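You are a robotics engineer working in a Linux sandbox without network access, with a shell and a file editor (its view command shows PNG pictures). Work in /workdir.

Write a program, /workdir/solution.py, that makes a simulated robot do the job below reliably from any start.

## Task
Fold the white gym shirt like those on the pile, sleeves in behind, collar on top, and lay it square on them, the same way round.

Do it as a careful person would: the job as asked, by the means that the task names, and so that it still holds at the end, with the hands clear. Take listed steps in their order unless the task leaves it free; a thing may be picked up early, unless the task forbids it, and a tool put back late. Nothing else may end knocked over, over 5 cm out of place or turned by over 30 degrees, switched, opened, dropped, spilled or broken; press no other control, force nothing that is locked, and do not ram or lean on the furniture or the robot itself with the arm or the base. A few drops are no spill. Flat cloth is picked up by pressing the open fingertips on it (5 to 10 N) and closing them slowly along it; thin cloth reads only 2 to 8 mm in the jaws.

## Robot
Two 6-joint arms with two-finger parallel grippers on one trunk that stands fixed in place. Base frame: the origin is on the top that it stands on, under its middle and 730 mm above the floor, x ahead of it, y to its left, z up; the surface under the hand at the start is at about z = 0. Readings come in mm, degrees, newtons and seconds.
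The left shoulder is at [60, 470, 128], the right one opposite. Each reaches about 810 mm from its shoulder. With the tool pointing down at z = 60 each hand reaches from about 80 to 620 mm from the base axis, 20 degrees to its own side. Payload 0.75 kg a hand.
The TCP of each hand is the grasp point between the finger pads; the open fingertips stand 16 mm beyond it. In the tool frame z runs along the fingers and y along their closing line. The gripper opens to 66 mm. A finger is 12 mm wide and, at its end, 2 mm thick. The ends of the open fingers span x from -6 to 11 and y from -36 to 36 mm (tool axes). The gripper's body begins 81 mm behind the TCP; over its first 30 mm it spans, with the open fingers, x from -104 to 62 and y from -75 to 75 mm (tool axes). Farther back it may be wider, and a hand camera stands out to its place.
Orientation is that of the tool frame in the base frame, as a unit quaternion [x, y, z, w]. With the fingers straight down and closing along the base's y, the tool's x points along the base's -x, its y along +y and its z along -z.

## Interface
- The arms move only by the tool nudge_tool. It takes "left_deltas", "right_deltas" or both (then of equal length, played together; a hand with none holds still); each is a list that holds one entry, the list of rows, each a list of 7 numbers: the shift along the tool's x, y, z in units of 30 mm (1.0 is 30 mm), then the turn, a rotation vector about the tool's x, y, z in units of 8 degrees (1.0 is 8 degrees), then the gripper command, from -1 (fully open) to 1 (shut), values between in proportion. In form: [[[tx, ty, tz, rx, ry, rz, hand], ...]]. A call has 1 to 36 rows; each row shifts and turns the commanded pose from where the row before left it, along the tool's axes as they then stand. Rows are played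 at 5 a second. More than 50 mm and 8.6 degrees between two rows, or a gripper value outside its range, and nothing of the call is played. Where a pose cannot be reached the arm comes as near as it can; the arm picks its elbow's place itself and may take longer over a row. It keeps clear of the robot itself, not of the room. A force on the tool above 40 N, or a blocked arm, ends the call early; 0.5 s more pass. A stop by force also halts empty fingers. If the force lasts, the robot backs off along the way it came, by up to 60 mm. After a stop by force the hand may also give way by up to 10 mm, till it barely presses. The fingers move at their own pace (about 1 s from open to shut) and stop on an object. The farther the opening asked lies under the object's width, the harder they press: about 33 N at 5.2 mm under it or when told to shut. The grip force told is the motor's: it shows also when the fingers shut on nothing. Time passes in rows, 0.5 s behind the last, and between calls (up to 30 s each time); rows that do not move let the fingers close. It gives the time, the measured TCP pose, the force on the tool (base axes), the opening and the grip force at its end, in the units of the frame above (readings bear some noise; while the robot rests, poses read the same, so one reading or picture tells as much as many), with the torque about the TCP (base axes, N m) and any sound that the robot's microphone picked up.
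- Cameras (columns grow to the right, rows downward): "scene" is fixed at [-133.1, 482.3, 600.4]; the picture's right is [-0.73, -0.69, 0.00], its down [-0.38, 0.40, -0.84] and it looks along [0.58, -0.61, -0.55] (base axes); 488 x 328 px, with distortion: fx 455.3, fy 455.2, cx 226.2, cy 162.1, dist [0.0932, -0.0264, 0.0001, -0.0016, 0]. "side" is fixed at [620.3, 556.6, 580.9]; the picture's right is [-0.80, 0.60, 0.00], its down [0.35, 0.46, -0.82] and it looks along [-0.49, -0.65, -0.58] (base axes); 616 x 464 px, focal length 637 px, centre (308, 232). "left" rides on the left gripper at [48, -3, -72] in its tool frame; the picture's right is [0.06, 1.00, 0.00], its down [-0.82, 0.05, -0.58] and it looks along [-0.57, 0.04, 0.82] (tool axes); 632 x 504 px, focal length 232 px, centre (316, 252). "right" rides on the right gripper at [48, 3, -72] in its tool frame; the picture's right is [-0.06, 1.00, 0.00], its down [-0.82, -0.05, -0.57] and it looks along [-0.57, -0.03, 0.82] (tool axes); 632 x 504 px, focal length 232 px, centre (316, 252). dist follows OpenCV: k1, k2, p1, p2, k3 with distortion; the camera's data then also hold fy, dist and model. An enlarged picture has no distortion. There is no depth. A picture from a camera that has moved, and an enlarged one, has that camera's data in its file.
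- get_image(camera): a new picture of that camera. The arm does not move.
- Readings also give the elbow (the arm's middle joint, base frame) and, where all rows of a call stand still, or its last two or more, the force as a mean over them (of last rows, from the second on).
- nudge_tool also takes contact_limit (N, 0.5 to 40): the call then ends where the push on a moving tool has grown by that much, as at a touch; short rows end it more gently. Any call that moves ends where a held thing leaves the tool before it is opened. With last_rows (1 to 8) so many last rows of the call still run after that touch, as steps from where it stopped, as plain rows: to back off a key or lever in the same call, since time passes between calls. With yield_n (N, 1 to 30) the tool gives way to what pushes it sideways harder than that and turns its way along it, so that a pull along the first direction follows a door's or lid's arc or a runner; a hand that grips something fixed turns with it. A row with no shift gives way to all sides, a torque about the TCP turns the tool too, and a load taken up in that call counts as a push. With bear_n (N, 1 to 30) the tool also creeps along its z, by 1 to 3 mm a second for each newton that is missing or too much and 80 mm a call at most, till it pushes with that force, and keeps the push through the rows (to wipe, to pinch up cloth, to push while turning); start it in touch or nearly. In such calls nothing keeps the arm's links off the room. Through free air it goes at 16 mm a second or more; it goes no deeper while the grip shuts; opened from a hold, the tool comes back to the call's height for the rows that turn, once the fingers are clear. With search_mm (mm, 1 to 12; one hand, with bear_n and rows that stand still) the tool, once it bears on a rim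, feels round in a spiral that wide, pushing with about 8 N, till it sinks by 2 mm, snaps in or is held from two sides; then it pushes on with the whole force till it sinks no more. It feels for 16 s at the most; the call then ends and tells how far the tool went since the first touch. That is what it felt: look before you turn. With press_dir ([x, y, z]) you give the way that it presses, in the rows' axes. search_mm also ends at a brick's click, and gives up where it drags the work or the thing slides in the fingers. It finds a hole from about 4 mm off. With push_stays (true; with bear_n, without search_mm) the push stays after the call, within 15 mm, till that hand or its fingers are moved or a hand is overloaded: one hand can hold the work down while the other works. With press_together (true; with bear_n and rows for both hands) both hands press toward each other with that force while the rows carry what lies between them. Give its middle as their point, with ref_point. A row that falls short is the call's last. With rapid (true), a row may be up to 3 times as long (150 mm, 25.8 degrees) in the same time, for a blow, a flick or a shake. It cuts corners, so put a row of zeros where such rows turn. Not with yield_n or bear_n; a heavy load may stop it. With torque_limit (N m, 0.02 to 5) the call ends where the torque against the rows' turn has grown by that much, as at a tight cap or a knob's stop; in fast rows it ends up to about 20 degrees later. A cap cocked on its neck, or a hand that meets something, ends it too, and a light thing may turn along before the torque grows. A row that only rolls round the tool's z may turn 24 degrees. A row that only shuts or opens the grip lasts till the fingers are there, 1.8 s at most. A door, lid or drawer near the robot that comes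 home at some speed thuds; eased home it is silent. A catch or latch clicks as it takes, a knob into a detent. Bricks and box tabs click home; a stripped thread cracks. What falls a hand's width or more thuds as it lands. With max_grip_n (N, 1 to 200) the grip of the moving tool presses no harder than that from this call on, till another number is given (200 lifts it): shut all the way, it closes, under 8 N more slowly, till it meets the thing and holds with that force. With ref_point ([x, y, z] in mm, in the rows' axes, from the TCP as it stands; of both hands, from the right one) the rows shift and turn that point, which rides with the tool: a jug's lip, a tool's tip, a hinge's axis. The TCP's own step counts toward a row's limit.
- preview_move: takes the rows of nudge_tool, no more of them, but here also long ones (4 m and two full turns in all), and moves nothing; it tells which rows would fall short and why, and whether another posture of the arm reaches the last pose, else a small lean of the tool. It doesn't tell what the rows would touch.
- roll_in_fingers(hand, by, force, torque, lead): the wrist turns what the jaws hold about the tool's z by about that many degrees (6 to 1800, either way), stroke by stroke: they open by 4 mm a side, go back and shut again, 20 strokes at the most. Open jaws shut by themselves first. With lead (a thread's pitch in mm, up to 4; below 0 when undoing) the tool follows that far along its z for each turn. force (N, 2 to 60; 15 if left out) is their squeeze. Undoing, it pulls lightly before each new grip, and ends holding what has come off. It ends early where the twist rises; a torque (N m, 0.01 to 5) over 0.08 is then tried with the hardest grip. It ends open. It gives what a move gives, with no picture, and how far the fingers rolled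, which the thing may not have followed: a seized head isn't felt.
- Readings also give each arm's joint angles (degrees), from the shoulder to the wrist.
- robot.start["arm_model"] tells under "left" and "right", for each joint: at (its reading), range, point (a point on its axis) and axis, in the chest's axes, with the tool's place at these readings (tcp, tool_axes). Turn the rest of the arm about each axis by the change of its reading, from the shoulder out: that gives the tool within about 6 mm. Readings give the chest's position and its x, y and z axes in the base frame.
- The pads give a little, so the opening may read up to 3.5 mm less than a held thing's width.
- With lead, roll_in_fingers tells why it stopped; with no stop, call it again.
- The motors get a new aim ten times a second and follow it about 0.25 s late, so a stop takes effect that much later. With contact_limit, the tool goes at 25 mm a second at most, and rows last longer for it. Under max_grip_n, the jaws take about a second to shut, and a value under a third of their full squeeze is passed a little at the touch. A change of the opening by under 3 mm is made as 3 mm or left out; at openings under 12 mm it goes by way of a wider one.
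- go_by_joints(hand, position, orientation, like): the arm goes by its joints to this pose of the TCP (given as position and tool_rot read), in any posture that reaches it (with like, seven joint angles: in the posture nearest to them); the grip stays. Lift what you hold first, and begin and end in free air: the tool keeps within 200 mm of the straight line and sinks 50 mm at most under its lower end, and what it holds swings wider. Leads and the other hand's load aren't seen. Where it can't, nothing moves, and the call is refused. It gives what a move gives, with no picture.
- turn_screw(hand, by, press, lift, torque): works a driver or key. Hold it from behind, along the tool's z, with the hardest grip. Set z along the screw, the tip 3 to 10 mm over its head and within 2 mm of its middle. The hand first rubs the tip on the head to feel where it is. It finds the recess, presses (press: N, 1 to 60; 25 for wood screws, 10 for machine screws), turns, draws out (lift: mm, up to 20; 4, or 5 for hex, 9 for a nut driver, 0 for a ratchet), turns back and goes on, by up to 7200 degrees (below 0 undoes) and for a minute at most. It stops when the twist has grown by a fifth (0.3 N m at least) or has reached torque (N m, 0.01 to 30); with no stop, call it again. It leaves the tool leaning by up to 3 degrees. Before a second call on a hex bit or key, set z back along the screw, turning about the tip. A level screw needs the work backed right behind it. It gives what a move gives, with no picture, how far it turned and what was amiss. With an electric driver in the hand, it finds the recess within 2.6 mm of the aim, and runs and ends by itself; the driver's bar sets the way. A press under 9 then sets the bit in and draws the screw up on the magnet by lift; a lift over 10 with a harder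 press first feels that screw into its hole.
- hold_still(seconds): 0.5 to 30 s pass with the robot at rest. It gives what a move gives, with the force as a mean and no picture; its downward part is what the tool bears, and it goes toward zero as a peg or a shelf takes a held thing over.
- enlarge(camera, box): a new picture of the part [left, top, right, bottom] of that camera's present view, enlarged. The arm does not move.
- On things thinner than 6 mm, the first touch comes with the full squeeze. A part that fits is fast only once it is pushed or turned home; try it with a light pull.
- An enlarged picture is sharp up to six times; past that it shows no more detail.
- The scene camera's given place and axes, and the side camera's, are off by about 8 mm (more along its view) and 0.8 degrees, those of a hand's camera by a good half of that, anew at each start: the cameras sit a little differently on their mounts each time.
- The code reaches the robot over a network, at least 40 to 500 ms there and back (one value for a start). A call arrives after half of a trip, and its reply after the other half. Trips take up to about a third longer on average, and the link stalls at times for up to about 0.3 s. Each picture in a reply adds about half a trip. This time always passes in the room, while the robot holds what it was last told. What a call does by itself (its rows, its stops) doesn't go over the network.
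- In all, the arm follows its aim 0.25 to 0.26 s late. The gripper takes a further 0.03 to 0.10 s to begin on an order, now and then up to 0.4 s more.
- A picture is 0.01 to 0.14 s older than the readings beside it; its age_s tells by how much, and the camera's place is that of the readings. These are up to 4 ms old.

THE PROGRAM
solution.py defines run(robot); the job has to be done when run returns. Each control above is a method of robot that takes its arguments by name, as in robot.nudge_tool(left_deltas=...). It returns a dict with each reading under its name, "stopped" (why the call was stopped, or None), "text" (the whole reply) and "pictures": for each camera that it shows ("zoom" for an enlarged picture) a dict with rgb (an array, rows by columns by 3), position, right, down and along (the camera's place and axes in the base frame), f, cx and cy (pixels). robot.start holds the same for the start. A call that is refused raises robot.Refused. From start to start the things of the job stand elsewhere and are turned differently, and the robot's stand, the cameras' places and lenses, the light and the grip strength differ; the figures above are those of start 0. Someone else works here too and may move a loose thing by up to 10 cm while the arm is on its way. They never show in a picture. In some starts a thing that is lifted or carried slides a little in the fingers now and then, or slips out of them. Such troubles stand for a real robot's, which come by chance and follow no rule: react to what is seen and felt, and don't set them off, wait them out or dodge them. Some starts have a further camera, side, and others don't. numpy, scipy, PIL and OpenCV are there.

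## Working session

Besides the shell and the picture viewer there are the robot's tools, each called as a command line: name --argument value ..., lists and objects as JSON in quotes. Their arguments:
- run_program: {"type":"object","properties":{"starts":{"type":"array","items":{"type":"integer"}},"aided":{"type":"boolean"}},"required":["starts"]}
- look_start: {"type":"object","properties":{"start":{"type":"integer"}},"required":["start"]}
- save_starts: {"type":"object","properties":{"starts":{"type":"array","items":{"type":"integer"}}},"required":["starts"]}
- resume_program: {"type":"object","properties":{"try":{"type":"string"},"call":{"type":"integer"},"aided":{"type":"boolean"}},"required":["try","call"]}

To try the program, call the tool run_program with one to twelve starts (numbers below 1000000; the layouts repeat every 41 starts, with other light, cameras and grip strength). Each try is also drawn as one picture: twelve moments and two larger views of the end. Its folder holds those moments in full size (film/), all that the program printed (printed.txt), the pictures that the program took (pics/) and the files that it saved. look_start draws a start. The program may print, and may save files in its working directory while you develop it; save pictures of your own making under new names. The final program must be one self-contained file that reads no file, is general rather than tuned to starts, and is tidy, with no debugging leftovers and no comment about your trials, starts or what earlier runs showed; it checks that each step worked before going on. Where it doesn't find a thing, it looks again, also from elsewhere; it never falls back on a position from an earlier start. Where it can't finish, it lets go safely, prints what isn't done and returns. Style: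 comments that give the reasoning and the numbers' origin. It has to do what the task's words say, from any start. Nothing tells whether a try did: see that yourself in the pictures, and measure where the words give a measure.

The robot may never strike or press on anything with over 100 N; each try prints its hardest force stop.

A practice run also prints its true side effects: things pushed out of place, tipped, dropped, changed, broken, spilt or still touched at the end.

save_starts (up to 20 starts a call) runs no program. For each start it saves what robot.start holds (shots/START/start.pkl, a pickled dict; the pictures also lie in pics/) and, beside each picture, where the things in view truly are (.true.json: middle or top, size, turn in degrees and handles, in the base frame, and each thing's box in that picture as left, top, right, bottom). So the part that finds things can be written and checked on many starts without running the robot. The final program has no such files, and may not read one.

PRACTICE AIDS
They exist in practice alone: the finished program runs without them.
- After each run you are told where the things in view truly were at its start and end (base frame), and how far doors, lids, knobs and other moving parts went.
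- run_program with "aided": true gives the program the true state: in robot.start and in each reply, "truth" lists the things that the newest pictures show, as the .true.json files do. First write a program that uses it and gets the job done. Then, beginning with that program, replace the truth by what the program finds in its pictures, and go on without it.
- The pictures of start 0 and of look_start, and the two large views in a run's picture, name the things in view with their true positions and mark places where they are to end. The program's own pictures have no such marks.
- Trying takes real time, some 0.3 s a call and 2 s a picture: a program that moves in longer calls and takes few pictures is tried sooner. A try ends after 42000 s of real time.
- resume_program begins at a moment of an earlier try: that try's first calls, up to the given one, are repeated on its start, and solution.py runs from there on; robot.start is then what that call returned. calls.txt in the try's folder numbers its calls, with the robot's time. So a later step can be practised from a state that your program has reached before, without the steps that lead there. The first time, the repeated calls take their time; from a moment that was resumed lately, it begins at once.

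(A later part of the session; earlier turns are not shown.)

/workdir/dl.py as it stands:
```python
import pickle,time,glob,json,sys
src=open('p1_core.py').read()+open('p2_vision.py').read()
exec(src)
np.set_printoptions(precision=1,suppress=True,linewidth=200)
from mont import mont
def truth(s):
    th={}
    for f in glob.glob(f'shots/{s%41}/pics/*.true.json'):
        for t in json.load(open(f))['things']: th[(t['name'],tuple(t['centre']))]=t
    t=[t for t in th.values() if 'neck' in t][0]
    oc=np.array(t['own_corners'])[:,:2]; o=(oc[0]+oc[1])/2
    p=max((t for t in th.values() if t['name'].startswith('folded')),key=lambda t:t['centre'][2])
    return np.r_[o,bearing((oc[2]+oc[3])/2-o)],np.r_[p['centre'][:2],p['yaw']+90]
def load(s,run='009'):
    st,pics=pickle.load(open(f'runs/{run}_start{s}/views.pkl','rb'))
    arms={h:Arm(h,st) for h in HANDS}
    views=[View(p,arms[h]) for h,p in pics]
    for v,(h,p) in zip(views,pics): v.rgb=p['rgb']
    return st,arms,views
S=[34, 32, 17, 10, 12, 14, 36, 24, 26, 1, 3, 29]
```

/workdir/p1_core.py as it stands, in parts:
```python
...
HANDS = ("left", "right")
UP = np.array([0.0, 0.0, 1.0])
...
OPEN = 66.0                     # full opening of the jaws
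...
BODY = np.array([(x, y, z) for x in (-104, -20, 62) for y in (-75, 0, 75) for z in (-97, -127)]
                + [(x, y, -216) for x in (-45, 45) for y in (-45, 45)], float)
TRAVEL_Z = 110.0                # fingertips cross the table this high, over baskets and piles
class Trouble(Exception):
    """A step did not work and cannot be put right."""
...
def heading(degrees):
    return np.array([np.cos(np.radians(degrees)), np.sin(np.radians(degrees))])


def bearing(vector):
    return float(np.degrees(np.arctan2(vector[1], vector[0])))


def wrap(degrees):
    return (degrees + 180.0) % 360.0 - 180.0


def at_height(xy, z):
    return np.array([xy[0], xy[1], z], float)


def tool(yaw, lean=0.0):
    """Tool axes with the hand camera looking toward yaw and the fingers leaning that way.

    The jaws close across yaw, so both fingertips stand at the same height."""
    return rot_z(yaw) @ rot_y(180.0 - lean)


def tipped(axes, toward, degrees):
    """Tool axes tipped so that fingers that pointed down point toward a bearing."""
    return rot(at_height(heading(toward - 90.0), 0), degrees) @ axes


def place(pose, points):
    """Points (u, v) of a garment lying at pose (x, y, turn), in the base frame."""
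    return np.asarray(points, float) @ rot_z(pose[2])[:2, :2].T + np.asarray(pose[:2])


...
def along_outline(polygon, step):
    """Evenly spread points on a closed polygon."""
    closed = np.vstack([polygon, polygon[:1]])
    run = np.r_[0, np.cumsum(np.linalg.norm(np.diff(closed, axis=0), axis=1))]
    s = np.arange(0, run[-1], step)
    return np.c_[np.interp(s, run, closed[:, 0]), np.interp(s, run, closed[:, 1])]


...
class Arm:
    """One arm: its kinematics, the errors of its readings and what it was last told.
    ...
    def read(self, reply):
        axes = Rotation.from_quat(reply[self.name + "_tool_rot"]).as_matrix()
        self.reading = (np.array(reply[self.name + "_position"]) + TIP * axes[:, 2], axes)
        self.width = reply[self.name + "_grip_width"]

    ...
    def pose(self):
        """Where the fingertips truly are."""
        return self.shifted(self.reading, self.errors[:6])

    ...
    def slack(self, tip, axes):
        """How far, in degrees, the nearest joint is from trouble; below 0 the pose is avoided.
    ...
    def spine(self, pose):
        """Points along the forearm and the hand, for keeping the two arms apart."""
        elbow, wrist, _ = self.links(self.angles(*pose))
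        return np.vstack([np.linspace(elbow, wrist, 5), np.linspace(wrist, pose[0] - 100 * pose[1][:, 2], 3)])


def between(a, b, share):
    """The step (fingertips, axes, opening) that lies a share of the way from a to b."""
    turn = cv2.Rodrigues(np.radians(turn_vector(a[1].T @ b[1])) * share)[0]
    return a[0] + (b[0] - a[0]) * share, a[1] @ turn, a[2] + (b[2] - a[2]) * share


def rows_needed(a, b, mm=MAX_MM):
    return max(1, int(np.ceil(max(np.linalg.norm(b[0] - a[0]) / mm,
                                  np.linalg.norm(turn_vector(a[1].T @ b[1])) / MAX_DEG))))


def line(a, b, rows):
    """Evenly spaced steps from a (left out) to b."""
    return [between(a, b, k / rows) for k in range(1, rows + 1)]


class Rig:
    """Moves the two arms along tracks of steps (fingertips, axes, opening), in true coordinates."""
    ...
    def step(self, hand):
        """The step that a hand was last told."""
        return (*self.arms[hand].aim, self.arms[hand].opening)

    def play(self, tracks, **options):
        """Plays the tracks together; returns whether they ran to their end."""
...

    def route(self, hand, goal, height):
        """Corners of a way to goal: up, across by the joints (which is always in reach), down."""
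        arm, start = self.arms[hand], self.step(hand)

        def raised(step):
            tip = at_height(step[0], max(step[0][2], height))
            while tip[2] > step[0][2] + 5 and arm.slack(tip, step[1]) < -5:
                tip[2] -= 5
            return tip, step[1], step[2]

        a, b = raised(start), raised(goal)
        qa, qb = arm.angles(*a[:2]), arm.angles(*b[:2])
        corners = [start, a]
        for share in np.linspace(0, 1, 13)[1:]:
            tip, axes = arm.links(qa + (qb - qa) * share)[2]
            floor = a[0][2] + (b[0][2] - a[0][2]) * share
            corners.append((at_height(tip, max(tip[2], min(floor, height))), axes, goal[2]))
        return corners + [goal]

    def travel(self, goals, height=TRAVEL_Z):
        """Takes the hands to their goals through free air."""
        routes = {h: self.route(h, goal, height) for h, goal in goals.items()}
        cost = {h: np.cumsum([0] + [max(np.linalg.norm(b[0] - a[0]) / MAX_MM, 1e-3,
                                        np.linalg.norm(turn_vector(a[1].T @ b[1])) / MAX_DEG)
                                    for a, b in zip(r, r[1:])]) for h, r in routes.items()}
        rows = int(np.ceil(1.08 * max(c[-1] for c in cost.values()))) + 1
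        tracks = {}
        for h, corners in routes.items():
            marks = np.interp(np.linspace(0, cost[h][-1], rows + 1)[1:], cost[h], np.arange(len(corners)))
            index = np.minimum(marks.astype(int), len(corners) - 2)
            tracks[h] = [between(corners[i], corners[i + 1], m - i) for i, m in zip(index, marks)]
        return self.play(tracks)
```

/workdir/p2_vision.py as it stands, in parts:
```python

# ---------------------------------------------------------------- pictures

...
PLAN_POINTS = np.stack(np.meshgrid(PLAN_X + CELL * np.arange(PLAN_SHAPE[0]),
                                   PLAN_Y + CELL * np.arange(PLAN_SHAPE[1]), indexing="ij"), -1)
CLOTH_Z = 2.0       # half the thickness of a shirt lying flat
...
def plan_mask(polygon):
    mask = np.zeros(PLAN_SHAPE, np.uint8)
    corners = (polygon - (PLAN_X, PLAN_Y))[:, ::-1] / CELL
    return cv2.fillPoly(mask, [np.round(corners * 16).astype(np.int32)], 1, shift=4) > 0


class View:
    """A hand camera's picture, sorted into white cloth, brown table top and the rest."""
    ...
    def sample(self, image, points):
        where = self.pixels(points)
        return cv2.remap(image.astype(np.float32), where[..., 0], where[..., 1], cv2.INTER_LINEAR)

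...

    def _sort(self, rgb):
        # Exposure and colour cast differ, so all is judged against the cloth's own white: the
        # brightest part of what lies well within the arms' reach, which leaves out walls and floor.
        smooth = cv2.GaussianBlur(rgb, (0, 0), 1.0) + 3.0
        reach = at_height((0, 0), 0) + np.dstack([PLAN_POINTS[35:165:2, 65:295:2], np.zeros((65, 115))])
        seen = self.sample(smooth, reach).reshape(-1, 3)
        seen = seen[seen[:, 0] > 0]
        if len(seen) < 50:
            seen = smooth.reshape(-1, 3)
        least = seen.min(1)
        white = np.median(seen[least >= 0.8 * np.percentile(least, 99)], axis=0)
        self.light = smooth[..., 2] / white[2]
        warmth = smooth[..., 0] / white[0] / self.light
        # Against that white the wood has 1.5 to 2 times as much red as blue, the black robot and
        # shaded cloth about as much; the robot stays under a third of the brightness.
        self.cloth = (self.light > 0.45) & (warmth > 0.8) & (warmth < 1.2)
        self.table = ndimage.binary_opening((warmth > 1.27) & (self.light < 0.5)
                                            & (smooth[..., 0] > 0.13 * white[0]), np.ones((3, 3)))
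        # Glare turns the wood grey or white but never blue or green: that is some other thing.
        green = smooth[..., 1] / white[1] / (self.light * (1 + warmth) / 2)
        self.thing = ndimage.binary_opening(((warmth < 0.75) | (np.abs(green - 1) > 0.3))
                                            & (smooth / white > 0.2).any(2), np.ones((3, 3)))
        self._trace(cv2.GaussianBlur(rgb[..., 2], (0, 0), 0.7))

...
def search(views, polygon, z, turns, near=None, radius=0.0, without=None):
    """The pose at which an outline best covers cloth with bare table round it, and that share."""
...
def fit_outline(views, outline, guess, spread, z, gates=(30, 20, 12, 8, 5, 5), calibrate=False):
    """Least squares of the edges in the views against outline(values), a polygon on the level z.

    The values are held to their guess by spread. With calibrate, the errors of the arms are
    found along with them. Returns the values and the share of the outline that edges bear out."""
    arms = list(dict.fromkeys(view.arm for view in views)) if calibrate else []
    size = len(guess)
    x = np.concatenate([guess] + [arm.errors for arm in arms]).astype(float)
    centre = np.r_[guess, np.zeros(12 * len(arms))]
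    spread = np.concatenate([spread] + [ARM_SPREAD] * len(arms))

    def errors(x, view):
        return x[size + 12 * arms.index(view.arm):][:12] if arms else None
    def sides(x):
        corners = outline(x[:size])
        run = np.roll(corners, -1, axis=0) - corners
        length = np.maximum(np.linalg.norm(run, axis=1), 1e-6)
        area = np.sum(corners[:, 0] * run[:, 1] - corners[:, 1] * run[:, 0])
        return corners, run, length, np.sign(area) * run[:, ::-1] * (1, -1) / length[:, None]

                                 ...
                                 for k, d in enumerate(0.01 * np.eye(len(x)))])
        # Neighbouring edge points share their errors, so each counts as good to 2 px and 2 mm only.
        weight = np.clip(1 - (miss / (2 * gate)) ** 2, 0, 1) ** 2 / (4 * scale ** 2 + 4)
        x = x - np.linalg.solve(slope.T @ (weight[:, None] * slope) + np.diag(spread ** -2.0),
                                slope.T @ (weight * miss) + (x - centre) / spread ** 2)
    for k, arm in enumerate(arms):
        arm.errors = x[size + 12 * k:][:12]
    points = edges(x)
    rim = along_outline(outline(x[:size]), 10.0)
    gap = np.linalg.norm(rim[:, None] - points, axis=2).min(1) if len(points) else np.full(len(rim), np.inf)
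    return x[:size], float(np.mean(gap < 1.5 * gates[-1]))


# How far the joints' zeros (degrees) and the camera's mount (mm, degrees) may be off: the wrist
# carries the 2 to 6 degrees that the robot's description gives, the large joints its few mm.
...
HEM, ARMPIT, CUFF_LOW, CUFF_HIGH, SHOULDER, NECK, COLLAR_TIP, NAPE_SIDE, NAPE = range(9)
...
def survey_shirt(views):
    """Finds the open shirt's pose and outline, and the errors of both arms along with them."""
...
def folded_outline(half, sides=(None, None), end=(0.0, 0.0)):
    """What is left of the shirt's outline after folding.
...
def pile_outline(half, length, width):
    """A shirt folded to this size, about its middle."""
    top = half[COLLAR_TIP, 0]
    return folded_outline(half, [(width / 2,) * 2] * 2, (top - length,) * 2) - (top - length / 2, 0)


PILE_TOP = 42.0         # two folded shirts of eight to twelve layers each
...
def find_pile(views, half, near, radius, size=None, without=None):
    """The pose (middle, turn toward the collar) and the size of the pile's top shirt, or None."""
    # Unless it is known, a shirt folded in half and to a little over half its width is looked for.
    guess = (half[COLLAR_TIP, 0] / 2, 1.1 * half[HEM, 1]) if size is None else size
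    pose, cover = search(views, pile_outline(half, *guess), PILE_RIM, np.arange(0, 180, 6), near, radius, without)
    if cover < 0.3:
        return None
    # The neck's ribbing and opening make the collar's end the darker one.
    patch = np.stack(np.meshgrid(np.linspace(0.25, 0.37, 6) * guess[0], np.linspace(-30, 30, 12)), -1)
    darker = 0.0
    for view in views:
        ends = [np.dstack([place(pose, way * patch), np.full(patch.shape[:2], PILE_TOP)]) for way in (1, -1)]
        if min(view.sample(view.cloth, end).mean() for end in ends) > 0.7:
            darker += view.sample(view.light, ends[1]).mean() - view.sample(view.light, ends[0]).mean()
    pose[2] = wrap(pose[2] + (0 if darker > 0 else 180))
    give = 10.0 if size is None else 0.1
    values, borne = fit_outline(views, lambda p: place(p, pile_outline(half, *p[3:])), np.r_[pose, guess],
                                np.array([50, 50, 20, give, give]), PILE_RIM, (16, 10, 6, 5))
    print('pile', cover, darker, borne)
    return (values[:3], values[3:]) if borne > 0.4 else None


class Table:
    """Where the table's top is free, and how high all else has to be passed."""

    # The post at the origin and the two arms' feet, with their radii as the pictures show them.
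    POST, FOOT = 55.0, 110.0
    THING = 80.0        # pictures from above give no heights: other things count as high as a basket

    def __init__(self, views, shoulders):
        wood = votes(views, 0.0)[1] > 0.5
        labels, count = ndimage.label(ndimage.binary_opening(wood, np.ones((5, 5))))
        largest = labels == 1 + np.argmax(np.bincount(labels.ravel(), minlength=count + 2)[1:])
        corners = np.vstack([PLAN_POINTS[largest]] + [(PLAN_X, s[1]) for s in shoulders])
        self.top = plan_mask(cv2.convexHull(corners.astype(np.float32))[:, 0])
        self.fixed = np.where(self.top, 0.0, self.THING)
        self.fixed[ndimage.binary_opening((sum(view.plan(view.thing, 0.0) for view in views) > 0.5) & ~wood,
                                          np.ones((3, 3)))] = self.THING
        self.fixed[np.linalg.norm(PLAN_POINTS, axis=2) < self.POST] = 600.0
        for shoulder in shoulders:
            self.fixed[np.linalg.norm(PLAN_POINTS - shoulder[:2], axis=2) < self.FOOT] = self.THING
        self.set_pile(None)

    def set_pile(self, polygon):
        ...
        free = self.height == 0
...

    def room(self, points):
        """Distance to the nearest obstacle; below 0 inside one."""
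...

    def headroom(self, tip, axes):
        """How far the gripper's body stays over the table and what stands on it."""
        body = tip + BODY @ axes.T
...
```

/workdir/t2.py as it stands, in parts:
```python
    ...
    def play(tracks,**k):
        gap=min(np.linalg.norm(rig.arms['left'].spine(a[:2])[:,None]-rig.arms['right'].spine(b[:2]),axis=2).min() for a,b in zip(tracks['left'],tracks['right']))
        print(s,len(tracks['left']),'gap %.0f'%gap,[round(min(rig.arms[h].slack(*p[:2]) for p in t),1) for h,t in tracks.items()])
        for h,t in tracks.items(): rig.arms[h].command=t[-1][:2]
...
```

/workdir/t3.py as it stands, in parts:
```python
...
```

View /workdir/v/show.png

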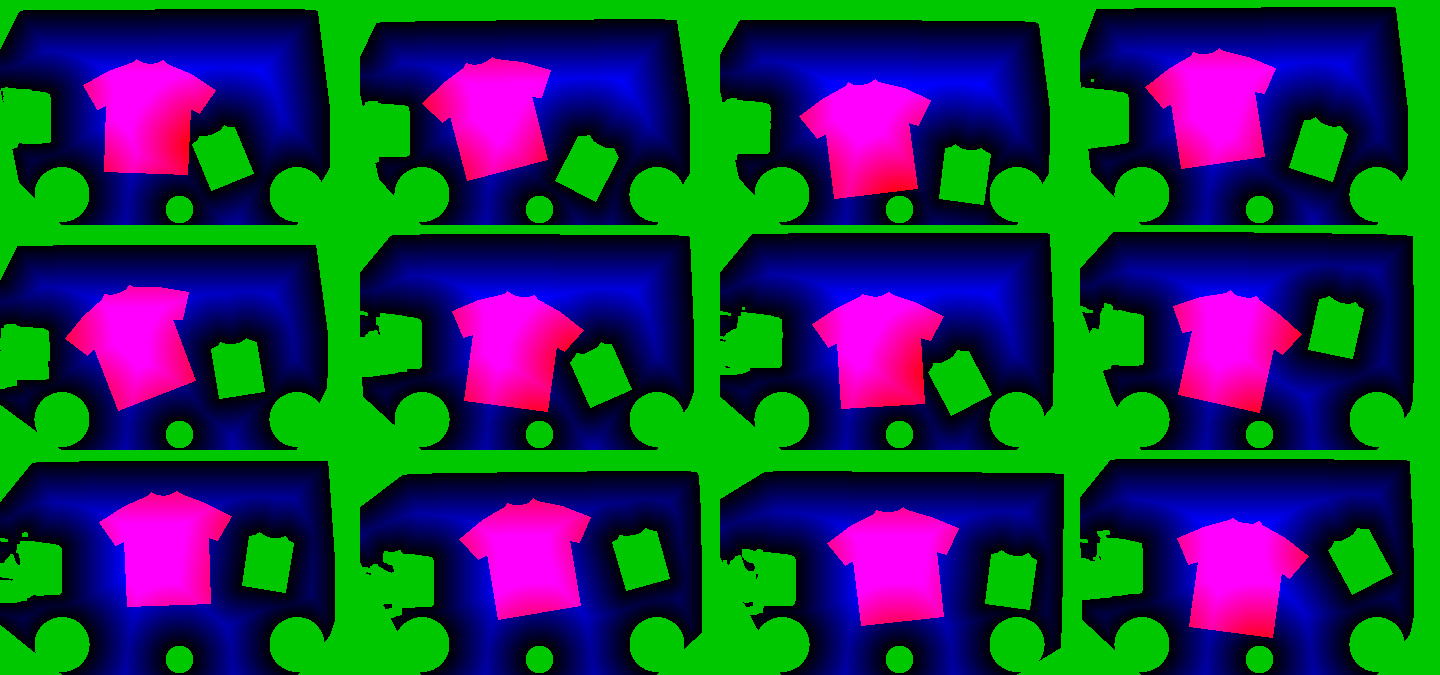

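```bash
cd /workdir && python3 - <<'E'
s=open('p2_vision.py').read()
s=s.replace("    print('pile', cover, darker, borne)\n","")
s=s.replace('''        self.fixed = np.where(self.top, 0.0, self.THING)
''','''        self.fixed = np.where(self.top, 0.0, self.TALL)
''').replace("self.POST] = 600.0","self.POST] = self.TALL").replace('''as high as a basket
''','''as high as a basket
    TALL = 600.0        # the post, and what lies past the table's edges, which may be a wall
''')
s=s.replace('''    rim = along_outline(outline(x[:size]), 10.0)
    gap = np.linalg.norm(rim[:, None] - points, axis=2).min(1) if len(points) else np.full(len(rim), np.inf)
    return x[:size], float(np.mean(gap < 1.5 * gates[-1]))
''','''    rim = along_outline(outline(x[:size]), 10.0)
    shown = sum(view.shows(rim, z) for view in views) > 0
    if not len(points) or shown.sum() < 10:
        return x[:size], 0.0
    return x[:size], float(np.mean(np.linalg.norm(rim[shown, None] - points, axis=2).min(1) < 1.5 * gates[-1]))
''').replace("Returns the values and the share of the outline that edges bear out.","Returns the values and the share of the outline in view that edges\n    bear out.")
s=s.replace('''    def _sort(self, rgb):''','''    def shows(self, points, z):
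        """Which points on the level z are in the picture, not hidden and near enough to be sharp."""
        points = np.c_[points, np.full(len(points), z)]
        near = np.linalg.norm(points - self.camera()[0], axis=1) < 2.5 * self.f
        return near & (self.sample(self.clear, points[None])[0] > 0.9)

    def _sort(self, rgb):''')
s=s.replace('''        # Glare turns''','''        self.clear = ndimage.binary_erosion(ndimage.binary_closing(self.cloth | self.table, iterations=3),
                                            iterations=7)
        # Glare turns''')
open('p2_vision.py','w').write(s)
s=open('p1_core.py').read()
s=s.replace('''    def route(self, hand, goal, height):
        """Corners of a way to goal: up, across by the joints (which is always in reach), down."""
        arm, start = self.arms[hand], self.step(hand)
''','''    def route(self, hand, start, goal, height):
        """Corners of a way to goal: up, across by the joints (which is always in reach), down."""
        arm = self.arms[hand]
''')
s=s.replace('''    def travel(self, goals, height=TRAVEL_Z):
        """Takes the hands to their goals through free air."""
        routes = {h: self.route(h, goal, height) for h, goal in goals.items()}
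''','''    def travel(self, goals, height=TRAVEL_Z, first=None):
        """Takes the hands to their goals through free air, after the tracks in first."""
        first = {h: (first or {}).get(h, [self.step(h)]) for h in goals}
        lead = max(map(len, first.values()))
        routes = {h: self.route(h, first[h][-1], goal, height) for h, goal in goals.items()}
''')
s=s.replace('''            tracks[h] = [between(corners[i], corners[i + 1], m - i) for i, m in zip(index, marks)]
''','''            tracks[h] = (first[h] + first[h][-1:] * (lead - len(first[h]))
                         + [between(corners[i], corners[i + 1], m - i) for i, m in zip(index, marks)])[lead == 1:]
''')
open('p1_core.py','w').write(s)
E
cat > p3_plan.py <<'E'


# ---------------------------------------------------------------- planning

MARGIN = 25.0           # cloth is kept this far from other things where there is room
UPRIGHT_REACH = 555.0   # up to this far from its shoulder a hand works upright with the elbow well bent


def beyond(value, limit, scale):
    """A cost that is 0 up to the limit and 1 a scale further on."""
    return (np.maximum(value - limit, 0) / scale) ** 2


def plan_spot(table, polygon, turn, needs):
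    """The pose near this turn at which a garment lies clear of all else and handy for the arms.

    Each need (point of the garment, point of the base frame, least, most) bounds a distance."""
    origins = PLAN_POINTS[40:190:2, 120:260:2].reshape(-1, 2)
    rim = along_outline(polygon, 25.0)
    best = (np.inf, None)
    for extra in np.arange(-30, 31, 5):
        turned = (0, 0, turn + extra)
        cost = (extra / 10) ** 2 + beyond(-table.room(origins[:, None] + place(turned, rim)).min(1), -MARGIN, 4)
        for point, centre, least, most in needs:
            distance = np.linalg.norm(origins + place(turned, point) - centre[:2], axis=1)
            cost = cost + beyond(distance, most, 30) + beyond(-distance, -least, 20)
        best = min(best, (cost.min(), (*origins[cost.argmin()], turn + extra)))
    return np.array(best[1])


def plan_path(table, polygon, start, goal):
    """Poses from start to goal, a row apart, on a curve that takes the garment round obstacles."""
    middle = (polygon.min(0) + polygon.max(0)) / 2
    rim = along_outline(polygon, 25.0) - middle
    a, b, turn = place(start, middle), place(goal, middle), wrap(goal[2] - start[2])
    bulges = np.stack(np.meshgrid(*[np.arange(-120, 121, 20.0)] * 2), -1).reshape(-1, 2)

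    def poses(shares, bulge, delay):
        return (a + (b - a) * shares[:, None] + 4 * (shares * (1 - shares))[:, None] * bulge[..., None, :],
                start[2] + turn * (shares - delay * shares * (1 - shares)))

    options = []
    for delay in (0.0, -0.8, 0.8):
        middles, turns = poses(np.linspace(0, 1, 21), bulges, delay)
        rims = np.array([place((0, 0, t), rim) for t in turns])
        cost = beyond(-table.room(middles[:, :, None] + rims).min(2), -MARGIN, 8).mean(1)
        cost += (np.linalg.norm(bulges, axis=1) / 150) ** 2 + 0.1 * abs(delay)
        options.append((cost.min(), cost.argmin(), delay))
    _, index, delay = min(options)
    # At 4 degrees and 18 mm a row the cloth is dragged at about 0.1 m/s, too slowly to billow.
    rows = int(np.clip(max(abs(turn) / 4, (np.linalg.norm(b - a) + np.linalg.norm(bulges[index])) / 18), 4, 30))
    middles, turns = poses(np.linspace(0, 1, rows + 1), bulges[index], delay)
    return [np.array([*place((*m, t), -middle), t]) for m, t in zip(middles, turns)]


def plan_contacts(arms, path, spots):
    """The two spots by which the hands drag a garment: far apart, about its middle, in easy reach."""
    ways = np.array([place(pose, spots) for pose in path])
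    cost = {}
    for hand, arm in arms.items():
        distance = np.linalg.norm(ways - arm.shoulder[:2], axis=2)
        cost[hand] = (beyond(distance.max(0), UPRIGHT_REACH, 50) + beyond(-distance.min(0), -240, 20)
                      + beyond(-np.linalg.norm(ways, axis=2).min(0), -170, 15))
    apart = ways[:, :, None] - ways[:, None]
    pairs = (cost["left"][:, None] + cost["right"] + beyond(-np.linalg.norm(apart[0], axis=2), -340, 40)
             + beyond(-apart[..., 1].min(0), -60, 40)
             + beyond(np.linalg.norm((spots[:, None] + spots) / 2 - spots.mean(0), axis=2), 0, 50))
    left, right = np.unravel_index(pairs.argmin(), pairs.shape)
    return {"left": spots[left], "right": spots[right]}


def drag_track(arm, path, spot, opening):
    """Steps that keep the fingertips on a spot of the garment and turn with it.

    Beyond its upright reach the hand leans outward; each degree gains it 3.4 mm."""
    points = np.array([place(pose, spot) for pose in path])
    out = points - arm.shoulder[:2]
    turns = np.array([pose[2] for pose in path])
    yaws = turns + np.mean([bearing(o) for o in out] - turns)
    leans = np.clip((np.linalg.norm(out, axis=1) - UPRIGHT_REACH) / 3.4, 0, 40)
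    return [(at_height(p, CLOTH_Z), tipped(tool(yaw), bearing(o), lean), opening)
            for p, o, yaw, lean in zip(points, out, yaws, leans)]


def hand_gap(a, b):
    """The gap between the bodies of the two grippers, along the line from one to the other."""
    way = (b[0] - a[0]) / np.linalg.norm(b[0] - a[0])
    return (b[0] @ way + (BODY @ b[1].T @ way).min()) - (a[0] @ way + (BODY @ a[1].T @ way).max())


def strain(arm, table, steps):
    """A cost for coming near the joints' limits or near obstacles on these steps."""
    return (beyond(-min(arm.slack(*step[:2]) for step in steps), -6, 2)
            + beyond(-min(table.headroom(*step[:2]) for step in steps), -20, 5))


def plan_hands(arms, table, outward, track):
    """For each hand the tool axes for a pinch that closes about along the bearing outward.

    track(hand, axes) gives the steps that follow, all of which have to be in reach and clear."""
    options = {}
    for hand, arm in arms.items():
        options[hand] = []
        for side in (90, -90):
            for skew in (0, -15, 15, -30, 30):
                for lean in (0, 10, 20, 28, 35):
                    axes = tool(outward + side + skew, lean)
                    steps = track(hand, axes)
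                    steps = steps[:-1:3] + steps[-1:]
                    cost = strain(arm, table, steps) + (skew / 20) ** 2 + (lean / 25) ** 2
                    # Rolling the camera round toward the arm's own shoulder only costs time.
                    cost += beyond(abs(wrap(outward + side + skew - bearing(steps[0][0] - arm.shoulder))), 90, 60)
                    options[hand].append((cost, axes, steps))
        options[hand] = sorted(options[hand], key=lambda option: option[0])[:25]
    if len(arms) == 1:
        return {hand: found[0][1] for hand, found in options.items()}
    left, right = min(((a, b) for a in options["left"] for b in options["right"]), key=lambda pair: (
        pair[0][0] + pair[1][0] + beyond(-min(map(hand_gap, pair[0][2], pair[1][2])), 0, 8)))
    return {"left": left[1], "right": right[1]}


def fold_track(grip, axes, outward, span, rise, roll, low, rows):
    """Steps that turn a pinched edge over like a page, to land span further in.

    The arc is a half circle of the given rise, slackened on the way up, where a taut flap would
    drag the rest along. The fingers roll to point back at the fold, so the pinched bit lies flat."""
    steps = []
    for share in np.linspace(0, 1, rows + 1):
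        angle = np.pi * share
        radius = 1 - P['slack'] * max(np.sin(2 * angle), 0) - P['slack2'] * max(-np.sin(2 * angle), 0)
        tip = at_height(grip - heading(outward) * span / 2 * (1 - radius * np.cos(angle)),
                        CLOTH_Z + (low - CLOTH_Z) * share + rise * radius * np.sin(angle))
        steps.append((tip, tipped(axes, outward, roll * share), 0.0))
    return steps


def view_step(arm, centre, swing=0.0, height=250.0):
    """Where a hand looks at a point of the table from its own side, over its fingers.

    The camera sees freely from 12 degrees behind the fingers' line to 34 ahead of it."""
    out = np.asarray(centre[:2]) - arm.shoulder[:2]
    yaw = bearing(out) + swing
    back = np.clip(np.linalg.norm(out) - 230, 60, 190)
    while True:
        tip = at_height(centre - back * heading(yaw), height)
        lean = np.clip(np.degrees(np.arctan2(back + 60, height + 80)) - 20, 0, 35)
        if arm.slack(tip, tool(yaw, lean)) > 3 or back > 400:
            return tip, tool(yaw, lean), OPEN
        back += 15
E
cat > p4_job.py <<'E'


# ---------------------------------------------------------------- the job

P = dict(bite=20, jaws=28, comp=1.0, roll=35, rise=1.0, slack=0.08, slack2=0.0, low=14, allow=6, tipbite=30, tipu=11,
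         hbite=20, hrise=0.75, hroll=25, hlow=26, hallow=10, pin=28, pout=14, proll=30, over=20, stop=99)

# Fingertips, yaw and lean for the first pictures: they cover the table from several sides, and
# move every joint enough to tell its error.
SURVEY = [{"left": ((230, 260, 330), -30, 12), "right": ((250, -320, 330), 0, 0)},
          {"left": ((380, 330, 280), -90, 10), "right": ((330, -230, 320), -80, 0)},
          {"left": ((320, 300, 320), 50, 5), "right": ((300, -350, 300), 60, 8)},
          {"left": ((400, 330, 250), -20, 10), "right": ((230, -130, 330), 30, 15)},
          {"left": ((190, 350, 220), -60, 0), "right": ((380, -60, 200), 90, 12)},
          {"left": ((330, 170, 170), -10, 5), "right": ((260, -140, 190), 30, 10)}]

HOVER = 10.0            # pressing begins this far over the cloth, which covers the arm's errors
PRESS_ROWS = 5          # at 16 mm/s the hand closes that gap within these rows
PINCH_N, DRAG_N = 6.0, 3.0
FOLD_Z = 4.0            # height of a fold's rounded edge


def backed(step, distance):
    """The step with the hand drawn back along its fingers."""
    return step[0] - distance * step[1][:, 2], step[1], step[2]


class Job:
    def __init__(self, robot):
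        self.robot, self.rig = robot, Rig(robot)
        self.arms = self.rig.arms
        self.sides, self.end = [None, None], (0.0, 0.0)

    # ------------------------------------------------------------ looking

    def snap(self, hands):
        return [View(self.robot.get_image(camera=h)["pictures"][h], self.arms[h]) for h in hands]

    def survey(self):
        views = []
        for stop in SURVEY:
            self.rig.travel({h: (np.array(tip, float), tool(yaw, lean), OPEN) for h, (tip, yaw, lean) in stop.items()})
            views += self.snap(HANDS)
        found = survey_shirt(views)
        if found is None:
            raise Trouble("no open shirt is seen")
        self.pose, self.half = found
        self.table = Table(views, [arm.shoulder for arm in self.arms.values()])
        shirt = ndimage.binary_dilation(plan_mask(place(self.pose, self.outline())), iterations=2)
        found = find_pile(views, self.half, self.arms["right"].shoulder[:2], 600, without=shirt | ~self.table.top)
        if found is None:
            raise Trouble("no pile is seen")
        self.pile, self.size = found
        self.table.set_pile(place(self.pile, pile_outline(self.half, *self.size)))
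        print('survey', self.pose, self.pile, self.size, self.half.T)

    def outline(self):
        return folded_outline(self.half, self.sides, self.end)

    def middle(self):
        outline = self.outline()
        return place(self.pose, (outline.min(0) + outline.max(0)) / 2)

    def measure(self, views, loose):
        """Fits the shirt's pose and folds to the views; the folds named in loose may be well off."""
        folded = [k for k in (0, 1) if self.sides[k] is not None]

        def unpack(values):
            return [values[5 + 2 * k:][:2] if k in folded else None for k in (0, 1)], values[3:5]

        guess = np.concatenate([self.pose, self.end] + [(0, 0) if s is None else s for s in self.sides])
        spread = np.repeat([30.0, 10.0] + [20.0 if name in loose else 3.0 for name in ("end", 0, 1)], [2, 1, 2, 2, 2])
        values, borne = fit_outline(views, lambda p: place(p, folded_outline(self.half, *unpack(p))), guess, spread,
                                    FOLD_Z if folded else CLOTH_Z, (25, 16, 10, 6, 5))
        print('measure', guess, '->', values, 'borne %.2f' % borne)
        if borne < 0.5:
            return False
        self.pose = values[:3]
        self.sides, self.end = unpack(values)
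        return True

    def look(self, first=None, loose=()):
        """Finds the shirt anew: where it should be, else round about, else from other sides."""
        views = []
        for swing in (0, 25, -25):
            self.rig.travel({"left": view_step(self.arms["left"], self.middle(), -swing),
                             "right": view_step(self.arms["right"], self.middle(), swing)}, first=first)
            first = None
            views += self.snap(HANDS)
            if self.measure(views, loose):
                return
            expected = self.pose
            self.pose, _ = search(views, self.outline(), FOLD_Z, self.pose[2] + np.arange(-40, 41, 5),
                                  self.middle(), 160, self.table.height > 0)
            if self.measure(views, loose):
                return
            self.pose = expected
        raise Trouble("the shirt does not lie as it should")

    # ------------------------------------------------------------ handling

    def slide(self, turn, needs, spots):
        """Drags the shirt flat over the table to where the next fold is in reach."""
        goal = plan_spot(self.table, self.outline(), turn, needs)
        path = plan_path(self.table, self.outline(), self.pose, goal)
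        contacts = plan_contacts(self.arms, path, spots)
        print('slide', self.pose, '->', goal, contacts, len(path))
        tracks = {}
        for hand, arm in self.arms.items():
            steps = drag_track(arm, path, contacts[hand], 20.0)
            lift = backed(steps[0], HOVER + 4)[0] - steps[0][0]
            tracks[hand] = [(tip + lift, axes, opening) for tip, axes, opening in steps]
        self.rig.travel({h: backed(track[0], 25) for h, track in tracks.items()})
        self.rig.play({h: line(self.rig.step(h), track[0], 2) for h, track in tracks.items()})
        self.rig.play({h: track[:1] * PRESS_ROWS + track[1:] for h, track in tracks.items()}, bear_n=DRAG_N)
        self.pose = goal
        self.look({h: line(self.rig.step(h), backed(self.rig.step(h), 40), 2) for h in HANDS})

    def pinch(self, grips, axes, outward, jaws, thick=0.0):
        """Pinches up the cloth just outside the grips (points of the shirt); tells whether all hold.

        The inner finger stands still at the grip while the outer one sweeps the edge up to it,
        for a finger that moved on the cloth would pull the whole shirt along."""
        def steps(hand):
            across = axes[hand][:, 1] * np.sign(axes[hand][:2, 1] @ heading(outward))
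            tip = at_height(place(self.pose, grips[hand]), CLOTH_Z + thick)
            return (backed((tip + across * jaws / 2, axes[hand], jaws), HOVER),
                    backed((tip + across * jaws / 2 * (1 - P['comp']), axes[hand], 0.0), HOVER))

        self.rig.travel({h: backed(steps(h)[0], 55) for h in grips})
        for h, view in zip(grips, self.snap(grips)):
            v, b = fit_outline([view], lambda p: place(p, self.outline()), self.pose, np.array([8.0, 8, 1]), FOLD_Z, (10, 6, 4))
            print('   hover', h, place(v, grips[h]) - place(self.pose, grips[h]), '%.2f' % b)
        self.rig.play({h: line(self.rig.step(h), steps(h)[0], 4) for h in grips})
        self.rig.play({h: [steps(h)[0]] * PRESS_ROWS + line(*steps(h), 4) + [steps(h)[1]] * 3 for h in grips},
                      bear_n=PINCH_N)
        self.snap(grips)
        return all(self.arms[h].width > 0.8 for h in grips)

    def release(self, hands, opening=26.0):
        """Tracks that open the jaws and draw the fingers out from the cloth."""
        tracks = {}
        for hand in hands:
            opened = (*self.rig.step(hand)[:2], opening)
            tracks[hand] = [opened] + line(opened, backed(opened, 45), 3)
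        return tracks

    def fold(self, grips, outward, spans, rise, roll, low, jaws, rows, thick=0.0):
        """Turns an edge over with both hands. outward is the bearing from the fold to that edge."""
        def track(hand, axes, grip=None):
            grip = place(self.pose, grips[hand]) if grip is None else grip
            return fold_track(grip, axes, outward, spans[hand], rise * spans[hand] / 2, roll, low, rows)

        axes = plan_hands(self.arms, self.table, outward, track)
        for h in HANDS:
            t = track(h, axes[h])
            print('fold', h, t[0][0], t[-1][0], 'yaw %.0f lean %.0f' % (bearing(-axes[h][:2, 0]) - outward, np.degrees(np.arccos(-axes[h][2, 2]))),
                  'slack %.0f head %.0f' % (min(self.arms[h].slack(*s[:2]) for s in t), min(self.table.headroom(*s[:2]) for s in t)),
                  'gap %.0f' % min(map(hand_gap, track('left', axes['left']), track('right', axes['right']))))
        if not self.pinch(grips, axes, outward, jaws, thick):
            print('NO HOLD')
        tracks = {h: track(h, axes[h]) for h in HANDS}
        self.rig.play({h: steps[1:rows // 2 + 1] for h, steps in tracks.items()})
        self.peek()
        self.rig.play({h: steps[rows // 2 + 1:] for h, steps in tracks.items()})
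        self.peek(HANDS)
        return self.release(HANDS)

    def peek(self, more=()):
        for camera in ('scene', 'side', *more):
            if camera in self.robot.start['pictures']:
                self.robot.get_image(camera=camera)

    # ------------------------------------------------------------ the steps

    def side_grips(self, k):
        sign = (1, -1)[k]
        return {"left": (self.half[CUFF_HIGH] - (P['tipu'], P['tipbite'])) * (1, sign),
                "right": (self.half[HEM] + (16, -P['bite'])) * (1, sign)}

    def fold_sides(self):
        width = self.size[1] + 4
        left, right = (self.arms[h].shoulder for h in HANDS)
        needs = [(self.side_grips(k)[h], self.arms[h].shoulder, 240, 560) for k in (0, 1) for h in HANDS]
        top, wide = self.half[NAPE, 0], self.half[HEM, 1]
        spots = np.stack(np.meshgrid(np.linspace(40, top - 45, 11), np.linspace(35 - wide, wide - 35, 9)), -1)
        self.slide(90, needs, spots.reshape(-1, 2))
        for k in (1, 0):
            other = self.sides[1 - k]
            aim = np.full(2, width / 2) if other is None else width / 2 + (width / 2 - other) / 2
            grips = self.side_grips(k)
            spans = {h: 2 * (abs(g[1]) - np.interp(g[0], (0, top), aim)) - P['allow'] for h, g in grips.items()}
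            first = self.fold(grips, self.pose[2] + (90, -90)[k], spans, P['rise'], P['roll'], P['low'], P['jaws'], 14)
            self.sides[k] = aim
            self.look(first, [k])
            self.peek()

    def fold_hem(self):
        top = self.half[COLLAR_TIP, 0]
        end = top - self.size[0] - 10
        grips = {"right": np.array([P['hbite'], self.sides[0][0] - 18]), "left": np.array([P['hbite'], 18 - self.sides[1][0]])}
        needs = [(g, self.arms[h].shoulder, 240, 610) for h, g in grips.items()]
        needs += [((top, g[1]), np.zeros(2), 190, 999) for g in grips.values()]
        needs += [((end, 0), self.arms["right"].shoulder, 240, 580)]
        self.slide(175, needs, np.c_[np.r_[np.linspace(35, 135, 5), top - 45], np.zeros(6)])
        spans = {h: 2 * (end - g[0]) - P['hallow'] for h, g in grips.items()}
        first = self.fold(grips, self.pose[2] + 180, spans, P['hrise'], P['hroll'], P['hlow'], P['jaws'], 20, 4.0)
        self.end = (end, end)
        self.look(first, ["end"])
        self.peek()

    def carry(self):
        arm = self.arms["right"]
        top, end = self.half[COLLAR_TIP, 0], np.mean(self.end)
        centre = (np.interp(end, (0, top), self.sides[0]) - np.interp(end, (0, top), self.sides[1])) / 2
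        grip = np.array([end + P['pin'], centre])
        length = top - end
        start = at_height(place(self.pose, grip), CLOTH_Z)
        lean = np.clip((np.linalg.norm(start[:2] - arm.shoulder[:2]) - UPRIGHT_REACH) / 3.0, 0, 25)
        axes = tool(self.pose[2] - 90, lean)
        print('carry', start, lean)
        self.pinch({"right": grip}, {"right": axes}, self.pose[2] + 180, P['pin'] + P['pout'], 14.0)
        hang = length + PILE_TOP + 20
        up = at_height(place(self.pose, (end + 0.6 * length, centre)), hang)
        up[:2] += 60 * heading(bearing(arm.shoulder - up))
        self.rig.play({"right": line(self.rig.step("right"), (up, axes, 0.0), 12),
                       "left": line(self.rig.step("left"), self.rig.step("left"), 12)})
        self.peek(HANDS)
        laid = tool(self.pile[2] + 90, lean)
        far = at_height(place(self.pile, (self.size[0] / 2 + P['over'], 0)), hang)
        near = at_height(place(self.pile, (-self.size[0] / 2 + 15, 0)), PILE_TOP + 14)

        def easiest(tip, rolls):
            return min((tipped(laid, self.pile[2], r) for r in rolls),
                       key=lambda a: beyond(-arm.slack(tip, a), -6, 2))

        a = (far, easiest(far, (0, 10, 20, 30, 40)), 0.0)
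        b = (far - 45 * UP, a[1], 0.0)
        c = (near, easiest(near, np.arange(P['proll'], -11, -10)), 0.0)
        print('lay', [(s[0], '%.0f' % arm.slack(*s[:2]), s[1][:, 2].round(2) * 100) for s in (a, b, c)])
        rows = rows_needed(self.rig.step("right"), a, 25)
        self.rig.play({"right": line(self.rig.step("right"), a, rows),
                       "left": line(self.rig.step("left"), view_step(self.arms["left"], self.pile[:2], 0, 220), rows)})
        self.peek(HANDS)
        self.rig.play({"right": line(a, b, 3) + line(b, c, 16)})
        self.peek(HANDS)
        self.rig.travel({"right": view_step(arm, self.pile[:2], 0, 300)}, first=self.release(["right"], 45.0))
        self.peek(HANDS)
        for yaw in (80, -60):
            self.rig.travel({"right": (at_height(self.pile[:2] - 60 * heading(yaw), 230), tool(yaw), OPEN)})
            self.snap(["right"])


def run(robot):
    job = Job(robot)
    robot.job = job
    try:
        job.survey()
        job.fold_sides()
        if P['stop'] > 1:
            job.fold_hem()
        if P['stop'] > 2:
            job.carry()
    except Trouble as trouble:
        print("Not done:", trouble)
E
cat > mock.py <<'E'
# kinematic dry run of the job on surveyed layouts
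import sys,pickle,time,io,contextlib
exec(''.join(open(f).read() for f in ('p1_core.py','p2_vision.py','p3_plan.py','p4_job.py')))
np.set_printoptions(precision=0,suppress=True,linewidth=200)
SV=pickle.load(open('v/survey.pkl','rb'))
class Bot:
    def __init__(s,st):
        s.start=dict(st); s.p={h:(np.array(st[h+'_position'],float),Rotation.from_quat(st[h+'_tool_rot']).as_matrix()) for h in HANDS}; s.t=0; s.arms={h:Arm(h,st) for h in HANDS}; s.job=None
    def nudge_tool(s,**kw):
        rows={h:kw[h+'_deltas'][0] for h in HANDS if h+'_deltas' in kw}; n=len(next(iter(rows.values()))); assert n<=36 and all(len(r)==n for r in rows.values())
        sl={h:99 for h in HANDS}; gap=999; hg=999; head=999; post=999
        for k in range(n):
            for h,r in rows.items():
                r=np.array(r[k]); assert np.linalg.norm(r[:3])*30<=50 and np.linalg.norm(r[3:6])*8<=8.6,(h,k,r)
                p,R=s.p[h]; s.p[h]=(p+R@r[:3]*30,R@cv2.Rodrigues(np.radians(r[3:6]*8))[0])
            T={h:(s.p[h][0]+16*s.p[h][1][:,2],s.p[h][1]) for h in HANDS}
            for h in rows:
                sl[h]=min(sl[h],s.arms[h].slack(*T[h]))
                if hasattr(s.job,'table'): head=min(head,s.job.table.headroom(*T[h]))
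                post=min(post,np.linalg.norm(s.arms[h].spine(T[h])[:,:2],axis=1).min())
            gap=min(gap,np.linalg.norm(s.arms['left'].spine(T['left'])[:,None]-s.arms['right'].spine(T['right']),axis=2).min()); hg=min(hg,hand_gap(T['left'],T['right']))
        s.t+=n*.2+.8
        bad=min(sl.values())<0 or gap<170 or hg<0 or head<10 or post<110
        if bad or V: print('   %s call rows %d slack %.0f %.0f gap %.0f handgap %.0f head %.0f post %.0f t=%.0f'%('!!' if bad else '  ',n,sl['left'],sl['right'],gap,hg,head,post,s.t))
        if 'bear_n' in kw:
            for h in rows: p,R=s.p[h]; s.p[h]=(p+R[:,2]*(p[2]+16*R[2,2]-2)/-R[2,2],R)
        o={'stopped':None,'text':''}
        for h in HANDS: o.update({h+'_position':s.p[h][0],h+'_tool_rot':Rotation.from_matrix(s.p[h][1]).as_quat(),h+'_grip_width':3.})
        return o
def survey(self):
    for stop in SURVEY: self.rig.travel({h: (np.array(tip, float), tool(yaw, lean), OPEN) for h, (tip, yaw, lean) in stop.items()})
    self.pose,self.half,self.pile,self.size,fixed,top,_=SV[s]
    self.table=Table.__new__(Table); self.table.fixed=fixed; self.table.top=top; self.table.set_pile(place(self.pile, pile_outline(self.half, *self.size)))
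Job.survey=survey; Job.snap=lambda self,h:[]; Job.measure=lambda *a:True; Job.peek=lambda *a:None
_pp=plan_path
def plan_path(table,polygon,a,b):
    p=_pp(table,polygon,a,b); print('   room',np.array([table.room(place(q,along_outline(polygon,10))).min() for q in p])[::2]); return p
V=len(sys.argv)>2
for s in (map(int,sys.argv[1].split(',')) if len(sys.argv)>1 else SV):
    print('==',s); b=Bot(pickle.load(open(f'shots/{s}/start.pkl','rb'))); t=time.process_time(); run(b); print('cpu %.1f sim %.0f'%(time.process_time()-t,b.t))
E
python3 t3.py >/dev/null; python3 mock.py 34,17,1 v
```

```text
== 34
   !! call rows 10 slack 18 -1 gap 404 handgap 239 head 999 post 321 t=3
      call rows 12 slack 22 11 gap 565 handgap 341 head 999 post 350 t=6
      call rows 20 slack 13 11 gap 585 handgap 372 head 999 post 396 t=11
      call rows 11 slack 16 23 gap 511 handgap 315 head 999 post 241 t=14
      call rows 9 slack 28 24 gap 426 handgap 173 head 999 post 248 t=16
      call rows 9 slack 30 28 gap 330 handgap 109 head 999 post 277 t=19
   room [14. 20. 24. 16.  9. 20. 32. 48. 57. 54. 23. 13. 16.]
slide [146. 133.  -2.] -> [308. -32.  95.] {'left': array([355.,  33.]), 'right': array([ 40., -66.])} 25
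      call rows 10 slack 15 12 gap 252 handgap 45 head 138 post 167 t=22
      call rows 2 slack 23 21 gap 260 handgap 126 head 113 post 167 t=23
      call rows 29 slack 20 20 gap 260 handgap 126 head 61 post 167 t=30
      call rows 16 slack 21 11 gap 305 handgap 66 head 109 post 211 t=34
fold left [512. 317.   2.] [238. 293.  14.] yaw -90 lean 0 slack 10 head 50 gap 129
fold right [452.  -3.   2.] [352. -12.  14.] yaw 120 lean 35 slack 4 head 20 gap 129
   !! call rows 11 slack 35 -20 gap 268 handgap 30 head 98 post 237 t=37
   !! call rows 4 slack 34 -20 gap 367 handgap 130 head 54 post 414 t=38
   !! call rows 12 slack 34 -20 gap 367 handgap 130 head 54 post 412 t=41
      call rows 7 slack 41 10 gap 369 handgap 129 head 57 post 375 t=44
      call rows 7 slack 10 8 gap 379 handgap 149 head 20 post 305 t=46
      call rows 15 slack 10 8 gap 298 handgap 60 head 14 post 159 t=50
fold left [ 47. 276.   2.] [320. 300.  14.] yaw -270 lean 0 slack 11 head 50 gap 85
fold right [161. -29.   2.] [261. -20.  14.] yaw -90 lean 0 slack 15 head 50 gap 85
      call rows 7 slack 19 40 gap 283 handgap 48 head 122 post 150 t=52
      call rows 4 slack 13 41 gap 326 handgap 85 head 67 post 150 t=53
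      call rows 12 slack 12 40 gap 326 handgap 85 head 67 post 150 t=57
      call rows 7 slack 14 34 gap 316 handgap 85 head 65 post 170 t=59
      call rows 7 slack 34 15 gap 315 handgap 88 head 50 post 257 t=61
   !! call rows 14 slack 22 -3 gap 278 handgap 38 head 50 post 211 t=65
   room [16. 30. 37. 48. 31. 27. 24. 44. 39.]
slide [308. -32.  95.] -> [324.  88. 165.] {'left': array([406.,   0.]), 'right': array([35.,  0.])} 18
      call rows 11 slack 22 21 gap 319 handgap 68 head 96 post 220 t=68
      call rows 2 slack 20 25 gap 371 handgap 155 head 71 post 269 t=69
      call rows 25 slack 13 18 gap 366 handgap 142 head 33 post 205 t=75
   !! call rows 11 slack 30 18 gap 239 handgap -4 head -368 post 115 t=78
fold left [324. 166.   2.] [-54. 267.  26.] yaw -450 lean 35 slack 4 head 17 gap 1
fold right [285.  21.   2.] [-93. 122.  26.] yaw -255 lean 0 slack -82 head -371 gap 1
   !! call rows 10 slack 34 15 gap 206 handgap -11 head -277 post 123 t=80
      call rows 4 slack 32 22 gap 210 handgap 2 head 58 post 260 t=82
      call rows 12 slack 31 22 gap 210 handgap 2 head 58 post 251 t=85
   !! call rows 10 slack 19 -13 gap 208 handgap 1 head -370 post 54 t=88
   !! call rows 10 slack 4 -20 gap 215 handgap 8 head -519 post 18 t=91
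   !! call rows 14 slack 4 -20 gap 258 handgap 39 head -519 post 7 t=94
carry [ 84. 152.   2.] 22.611982381955197
   !! call rows 7 slack 99 32 gap 217 handgap -18 head -458 post 34 t=97
   !! call rows 4 slack 99 25 gap 227 handgap 61 head -484 post 79 t=98
   !! call rows 12 slack 99 24 gap 224 handgap 89 head -481 post 61 t=101
   !! call rows 12 slack 27 -20 gap 159 handgap -70 head -480 post 19 t=105
lay [(array([ 332., -121.,  292.]), '26', array([-15.,  36., -92.])), (array([ 332., -121.,  247.]), '35', array([-15.,  36., -92.])), (array([ 124., -206.,   56.]), '8', array([ 15.,  48., -87.]))]
   !! call rows 17 slack 29 4 gap 191 handgap -27 head -257 post 10 t=109
      call rows 19 slack 99 8 gap 262 handgap 24 head 76 post 276 t=113
      call rows 13 slack 99 8 gap 305 handgap 76 head 51 post 276 t=117
      call rows 4 slack 99 22 gap 280 handgap 52 head 285 post 305 t=118
   !! call rows 20 slack 99 29 gap 168 handgap -29 head 285 post 217 t=123
cpu 2.8 sim 123
== 17
      call rows 10 slack 18 5 gap 436 handgap 284 head 999 post 276 t=3
      call rows 12 slack 22 11 gap 565 handgap 341 head 999 post 350 t=6
      call rows 20 slack 13 11 gap 585 handgap 372 head 999 post 396 t=11
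      call rows 11 slack 16 23 gap 511 handgap 315 head 999 post 241 t=14
      call rows 9 slack 28 24 gap 426 handgap 173 head 999 post 248 t=16
      call rows 9 slack 30 28 gap 330 handgap 109 head 999 post 277 t=19
   room [22. 52. 44. 40. 22. 32. 52. 64. 64. 45. 28.]
slide [65. 94.  7.] -> [ 252. -136.   90.] {'left': array([321., 132.]), 'right': array([ 110., -132.])} 21
      call rows 15 slack 44 40 gap 311 handgap 65 head 138 post 192 t=23
      call rows 2 slack 39 38 gap 338 handgap 93 head 113 post 192 t=24
      call rows 25 slack 28 20 gap 338 handgap 93 head 103 post 192 t=30
      call rows 11 slack 32 11 gap 305 handgap 56 head 119 post 216 t=33
fold left [486. 195.   2.] [209. 195.  14.] yaw -90 lean 0 slack 26 head 50 gap 78
fold right [ 399. -120.    2.] [ 296. -120.   14.] yaw 105 lean 0 slack 32 head 19 gap 78
      call rows 11 slack 28 35 gap 283 handgap 41 head 164 post 233 t=36
      call rows 4 slack 28 32 gap 324 handgap 76 head 109 post 374 t=37
      call rows 12 slack 28 32 gap 324 handgap 76 head 109 post 370 t=41
      call rows 7 slack 35 36 gap 317 handgap 78 head 93 post 303 t=43
      call rows 7 slack 26 32 gap 317 handgap 99 head 19 post 210 t=45
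      call rows 13 slack 26 32 gap 323 handgap 100 head 19 post 177 t=48
fold left [ 18. 195.   2.] [295. 195.  14.] yaw -270 lean 0 slack 28 head 50 gap 117
fold right [ 105. -120.    2.] [ 208. -120.   14.] yaw -255 lean 0 slack 14 head 36 gap 117
   !! call rows 23 slack 34 12 gap 326 handgap 113 head -329 post 154 t=54
      call rows 4 slack 29 12 gap 331 handgap 148 head 67 post 154 t=55
      call rows 12 slack 28 12 gap 327 handgap 144 head 67 post 154 t=59
      call rows 7 slack 30 18 gap 317 handgap 139 head 65 post 164 t=61
      call rows 7 slack 34 38 gap 317 handgap 117 head 36 post 235 t=63
      call rows 27 slack 21 28 gap 311 handgap 97 head 36 post 216 t=69
   room [36. 36. 36. 44. 37. 32. 36. 40. 30. 20.]
slide [ 252. -136.   90.] -> [324.  88. 165.] {'left': array([407.,   0.]), 'right': array([35.,  0.])} 19
      call rows 11 slack 30 46 gap 365 handgap 123 head 96 post 220 t=72
      call rows 2 slack 28 43 gap 372 handgap 132 head 71 post 271 t=73
      call rows 23 slack 15 20 gap 369 handgap 127 head 33 post 205 t=79
   !! call rows 11 slack 30 18 gap 240 handgap -8 head -350 post 115 t=82
fold left [324. 165.   2.] [-56. 267.  26.] yaw -450 lean 35 slack 4 head 17 gap -1
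fold right [285.  21.   2.] [-94. 123.  26.] yaw -255 lean 0 slack -83 head -371 gap -1
   !! call rows 10 slack 34 15 gap 205 handgap -12 head -277 post 123 t=85
      call rows 4 slack 32 22 gap 209 handgap 1 head 58 post 260 t=86
      call rows 12 slack 31 22 gap 209 handgap 1 head 58 post 251 t=89
   !! call rows 10 slack 19 -17 gap 207 handgap -1 head -369 post 54 t=92
   !! call rows 10 slack 4 -20 gap 214 handgap 7 head -519 post 18 t=95
   !! call rows 14 slack 4 -20 gap 258 handgap 38 head -519 post 7 t=99
carry [ 83. 153.   2.] 22.666120694266965
   !! call rows 7 slack 99 32 gap 217 handgap -18 head -458 post 33 t=101
   !! call rows 4 slack 99 25 gap 227 handgap 61 head -484 post 78 t=102
   !! call rows 12 slack 99 24 gap 224 handgap 89 head -481 post 61 t=106
   !! call rows 12 slack 27 -20 gap 159 handgap -70 head -480 post 19 t=109
lay [(array([ 272., -279.,  293.]), '34', array([  5.,  38., -92.])), (array([ 272., -279.,  248.]), '42', array([  5.,  38., -92.])), (array([  48., -250.,   56.]), '12', array([ 51.,  32., -80.]))]
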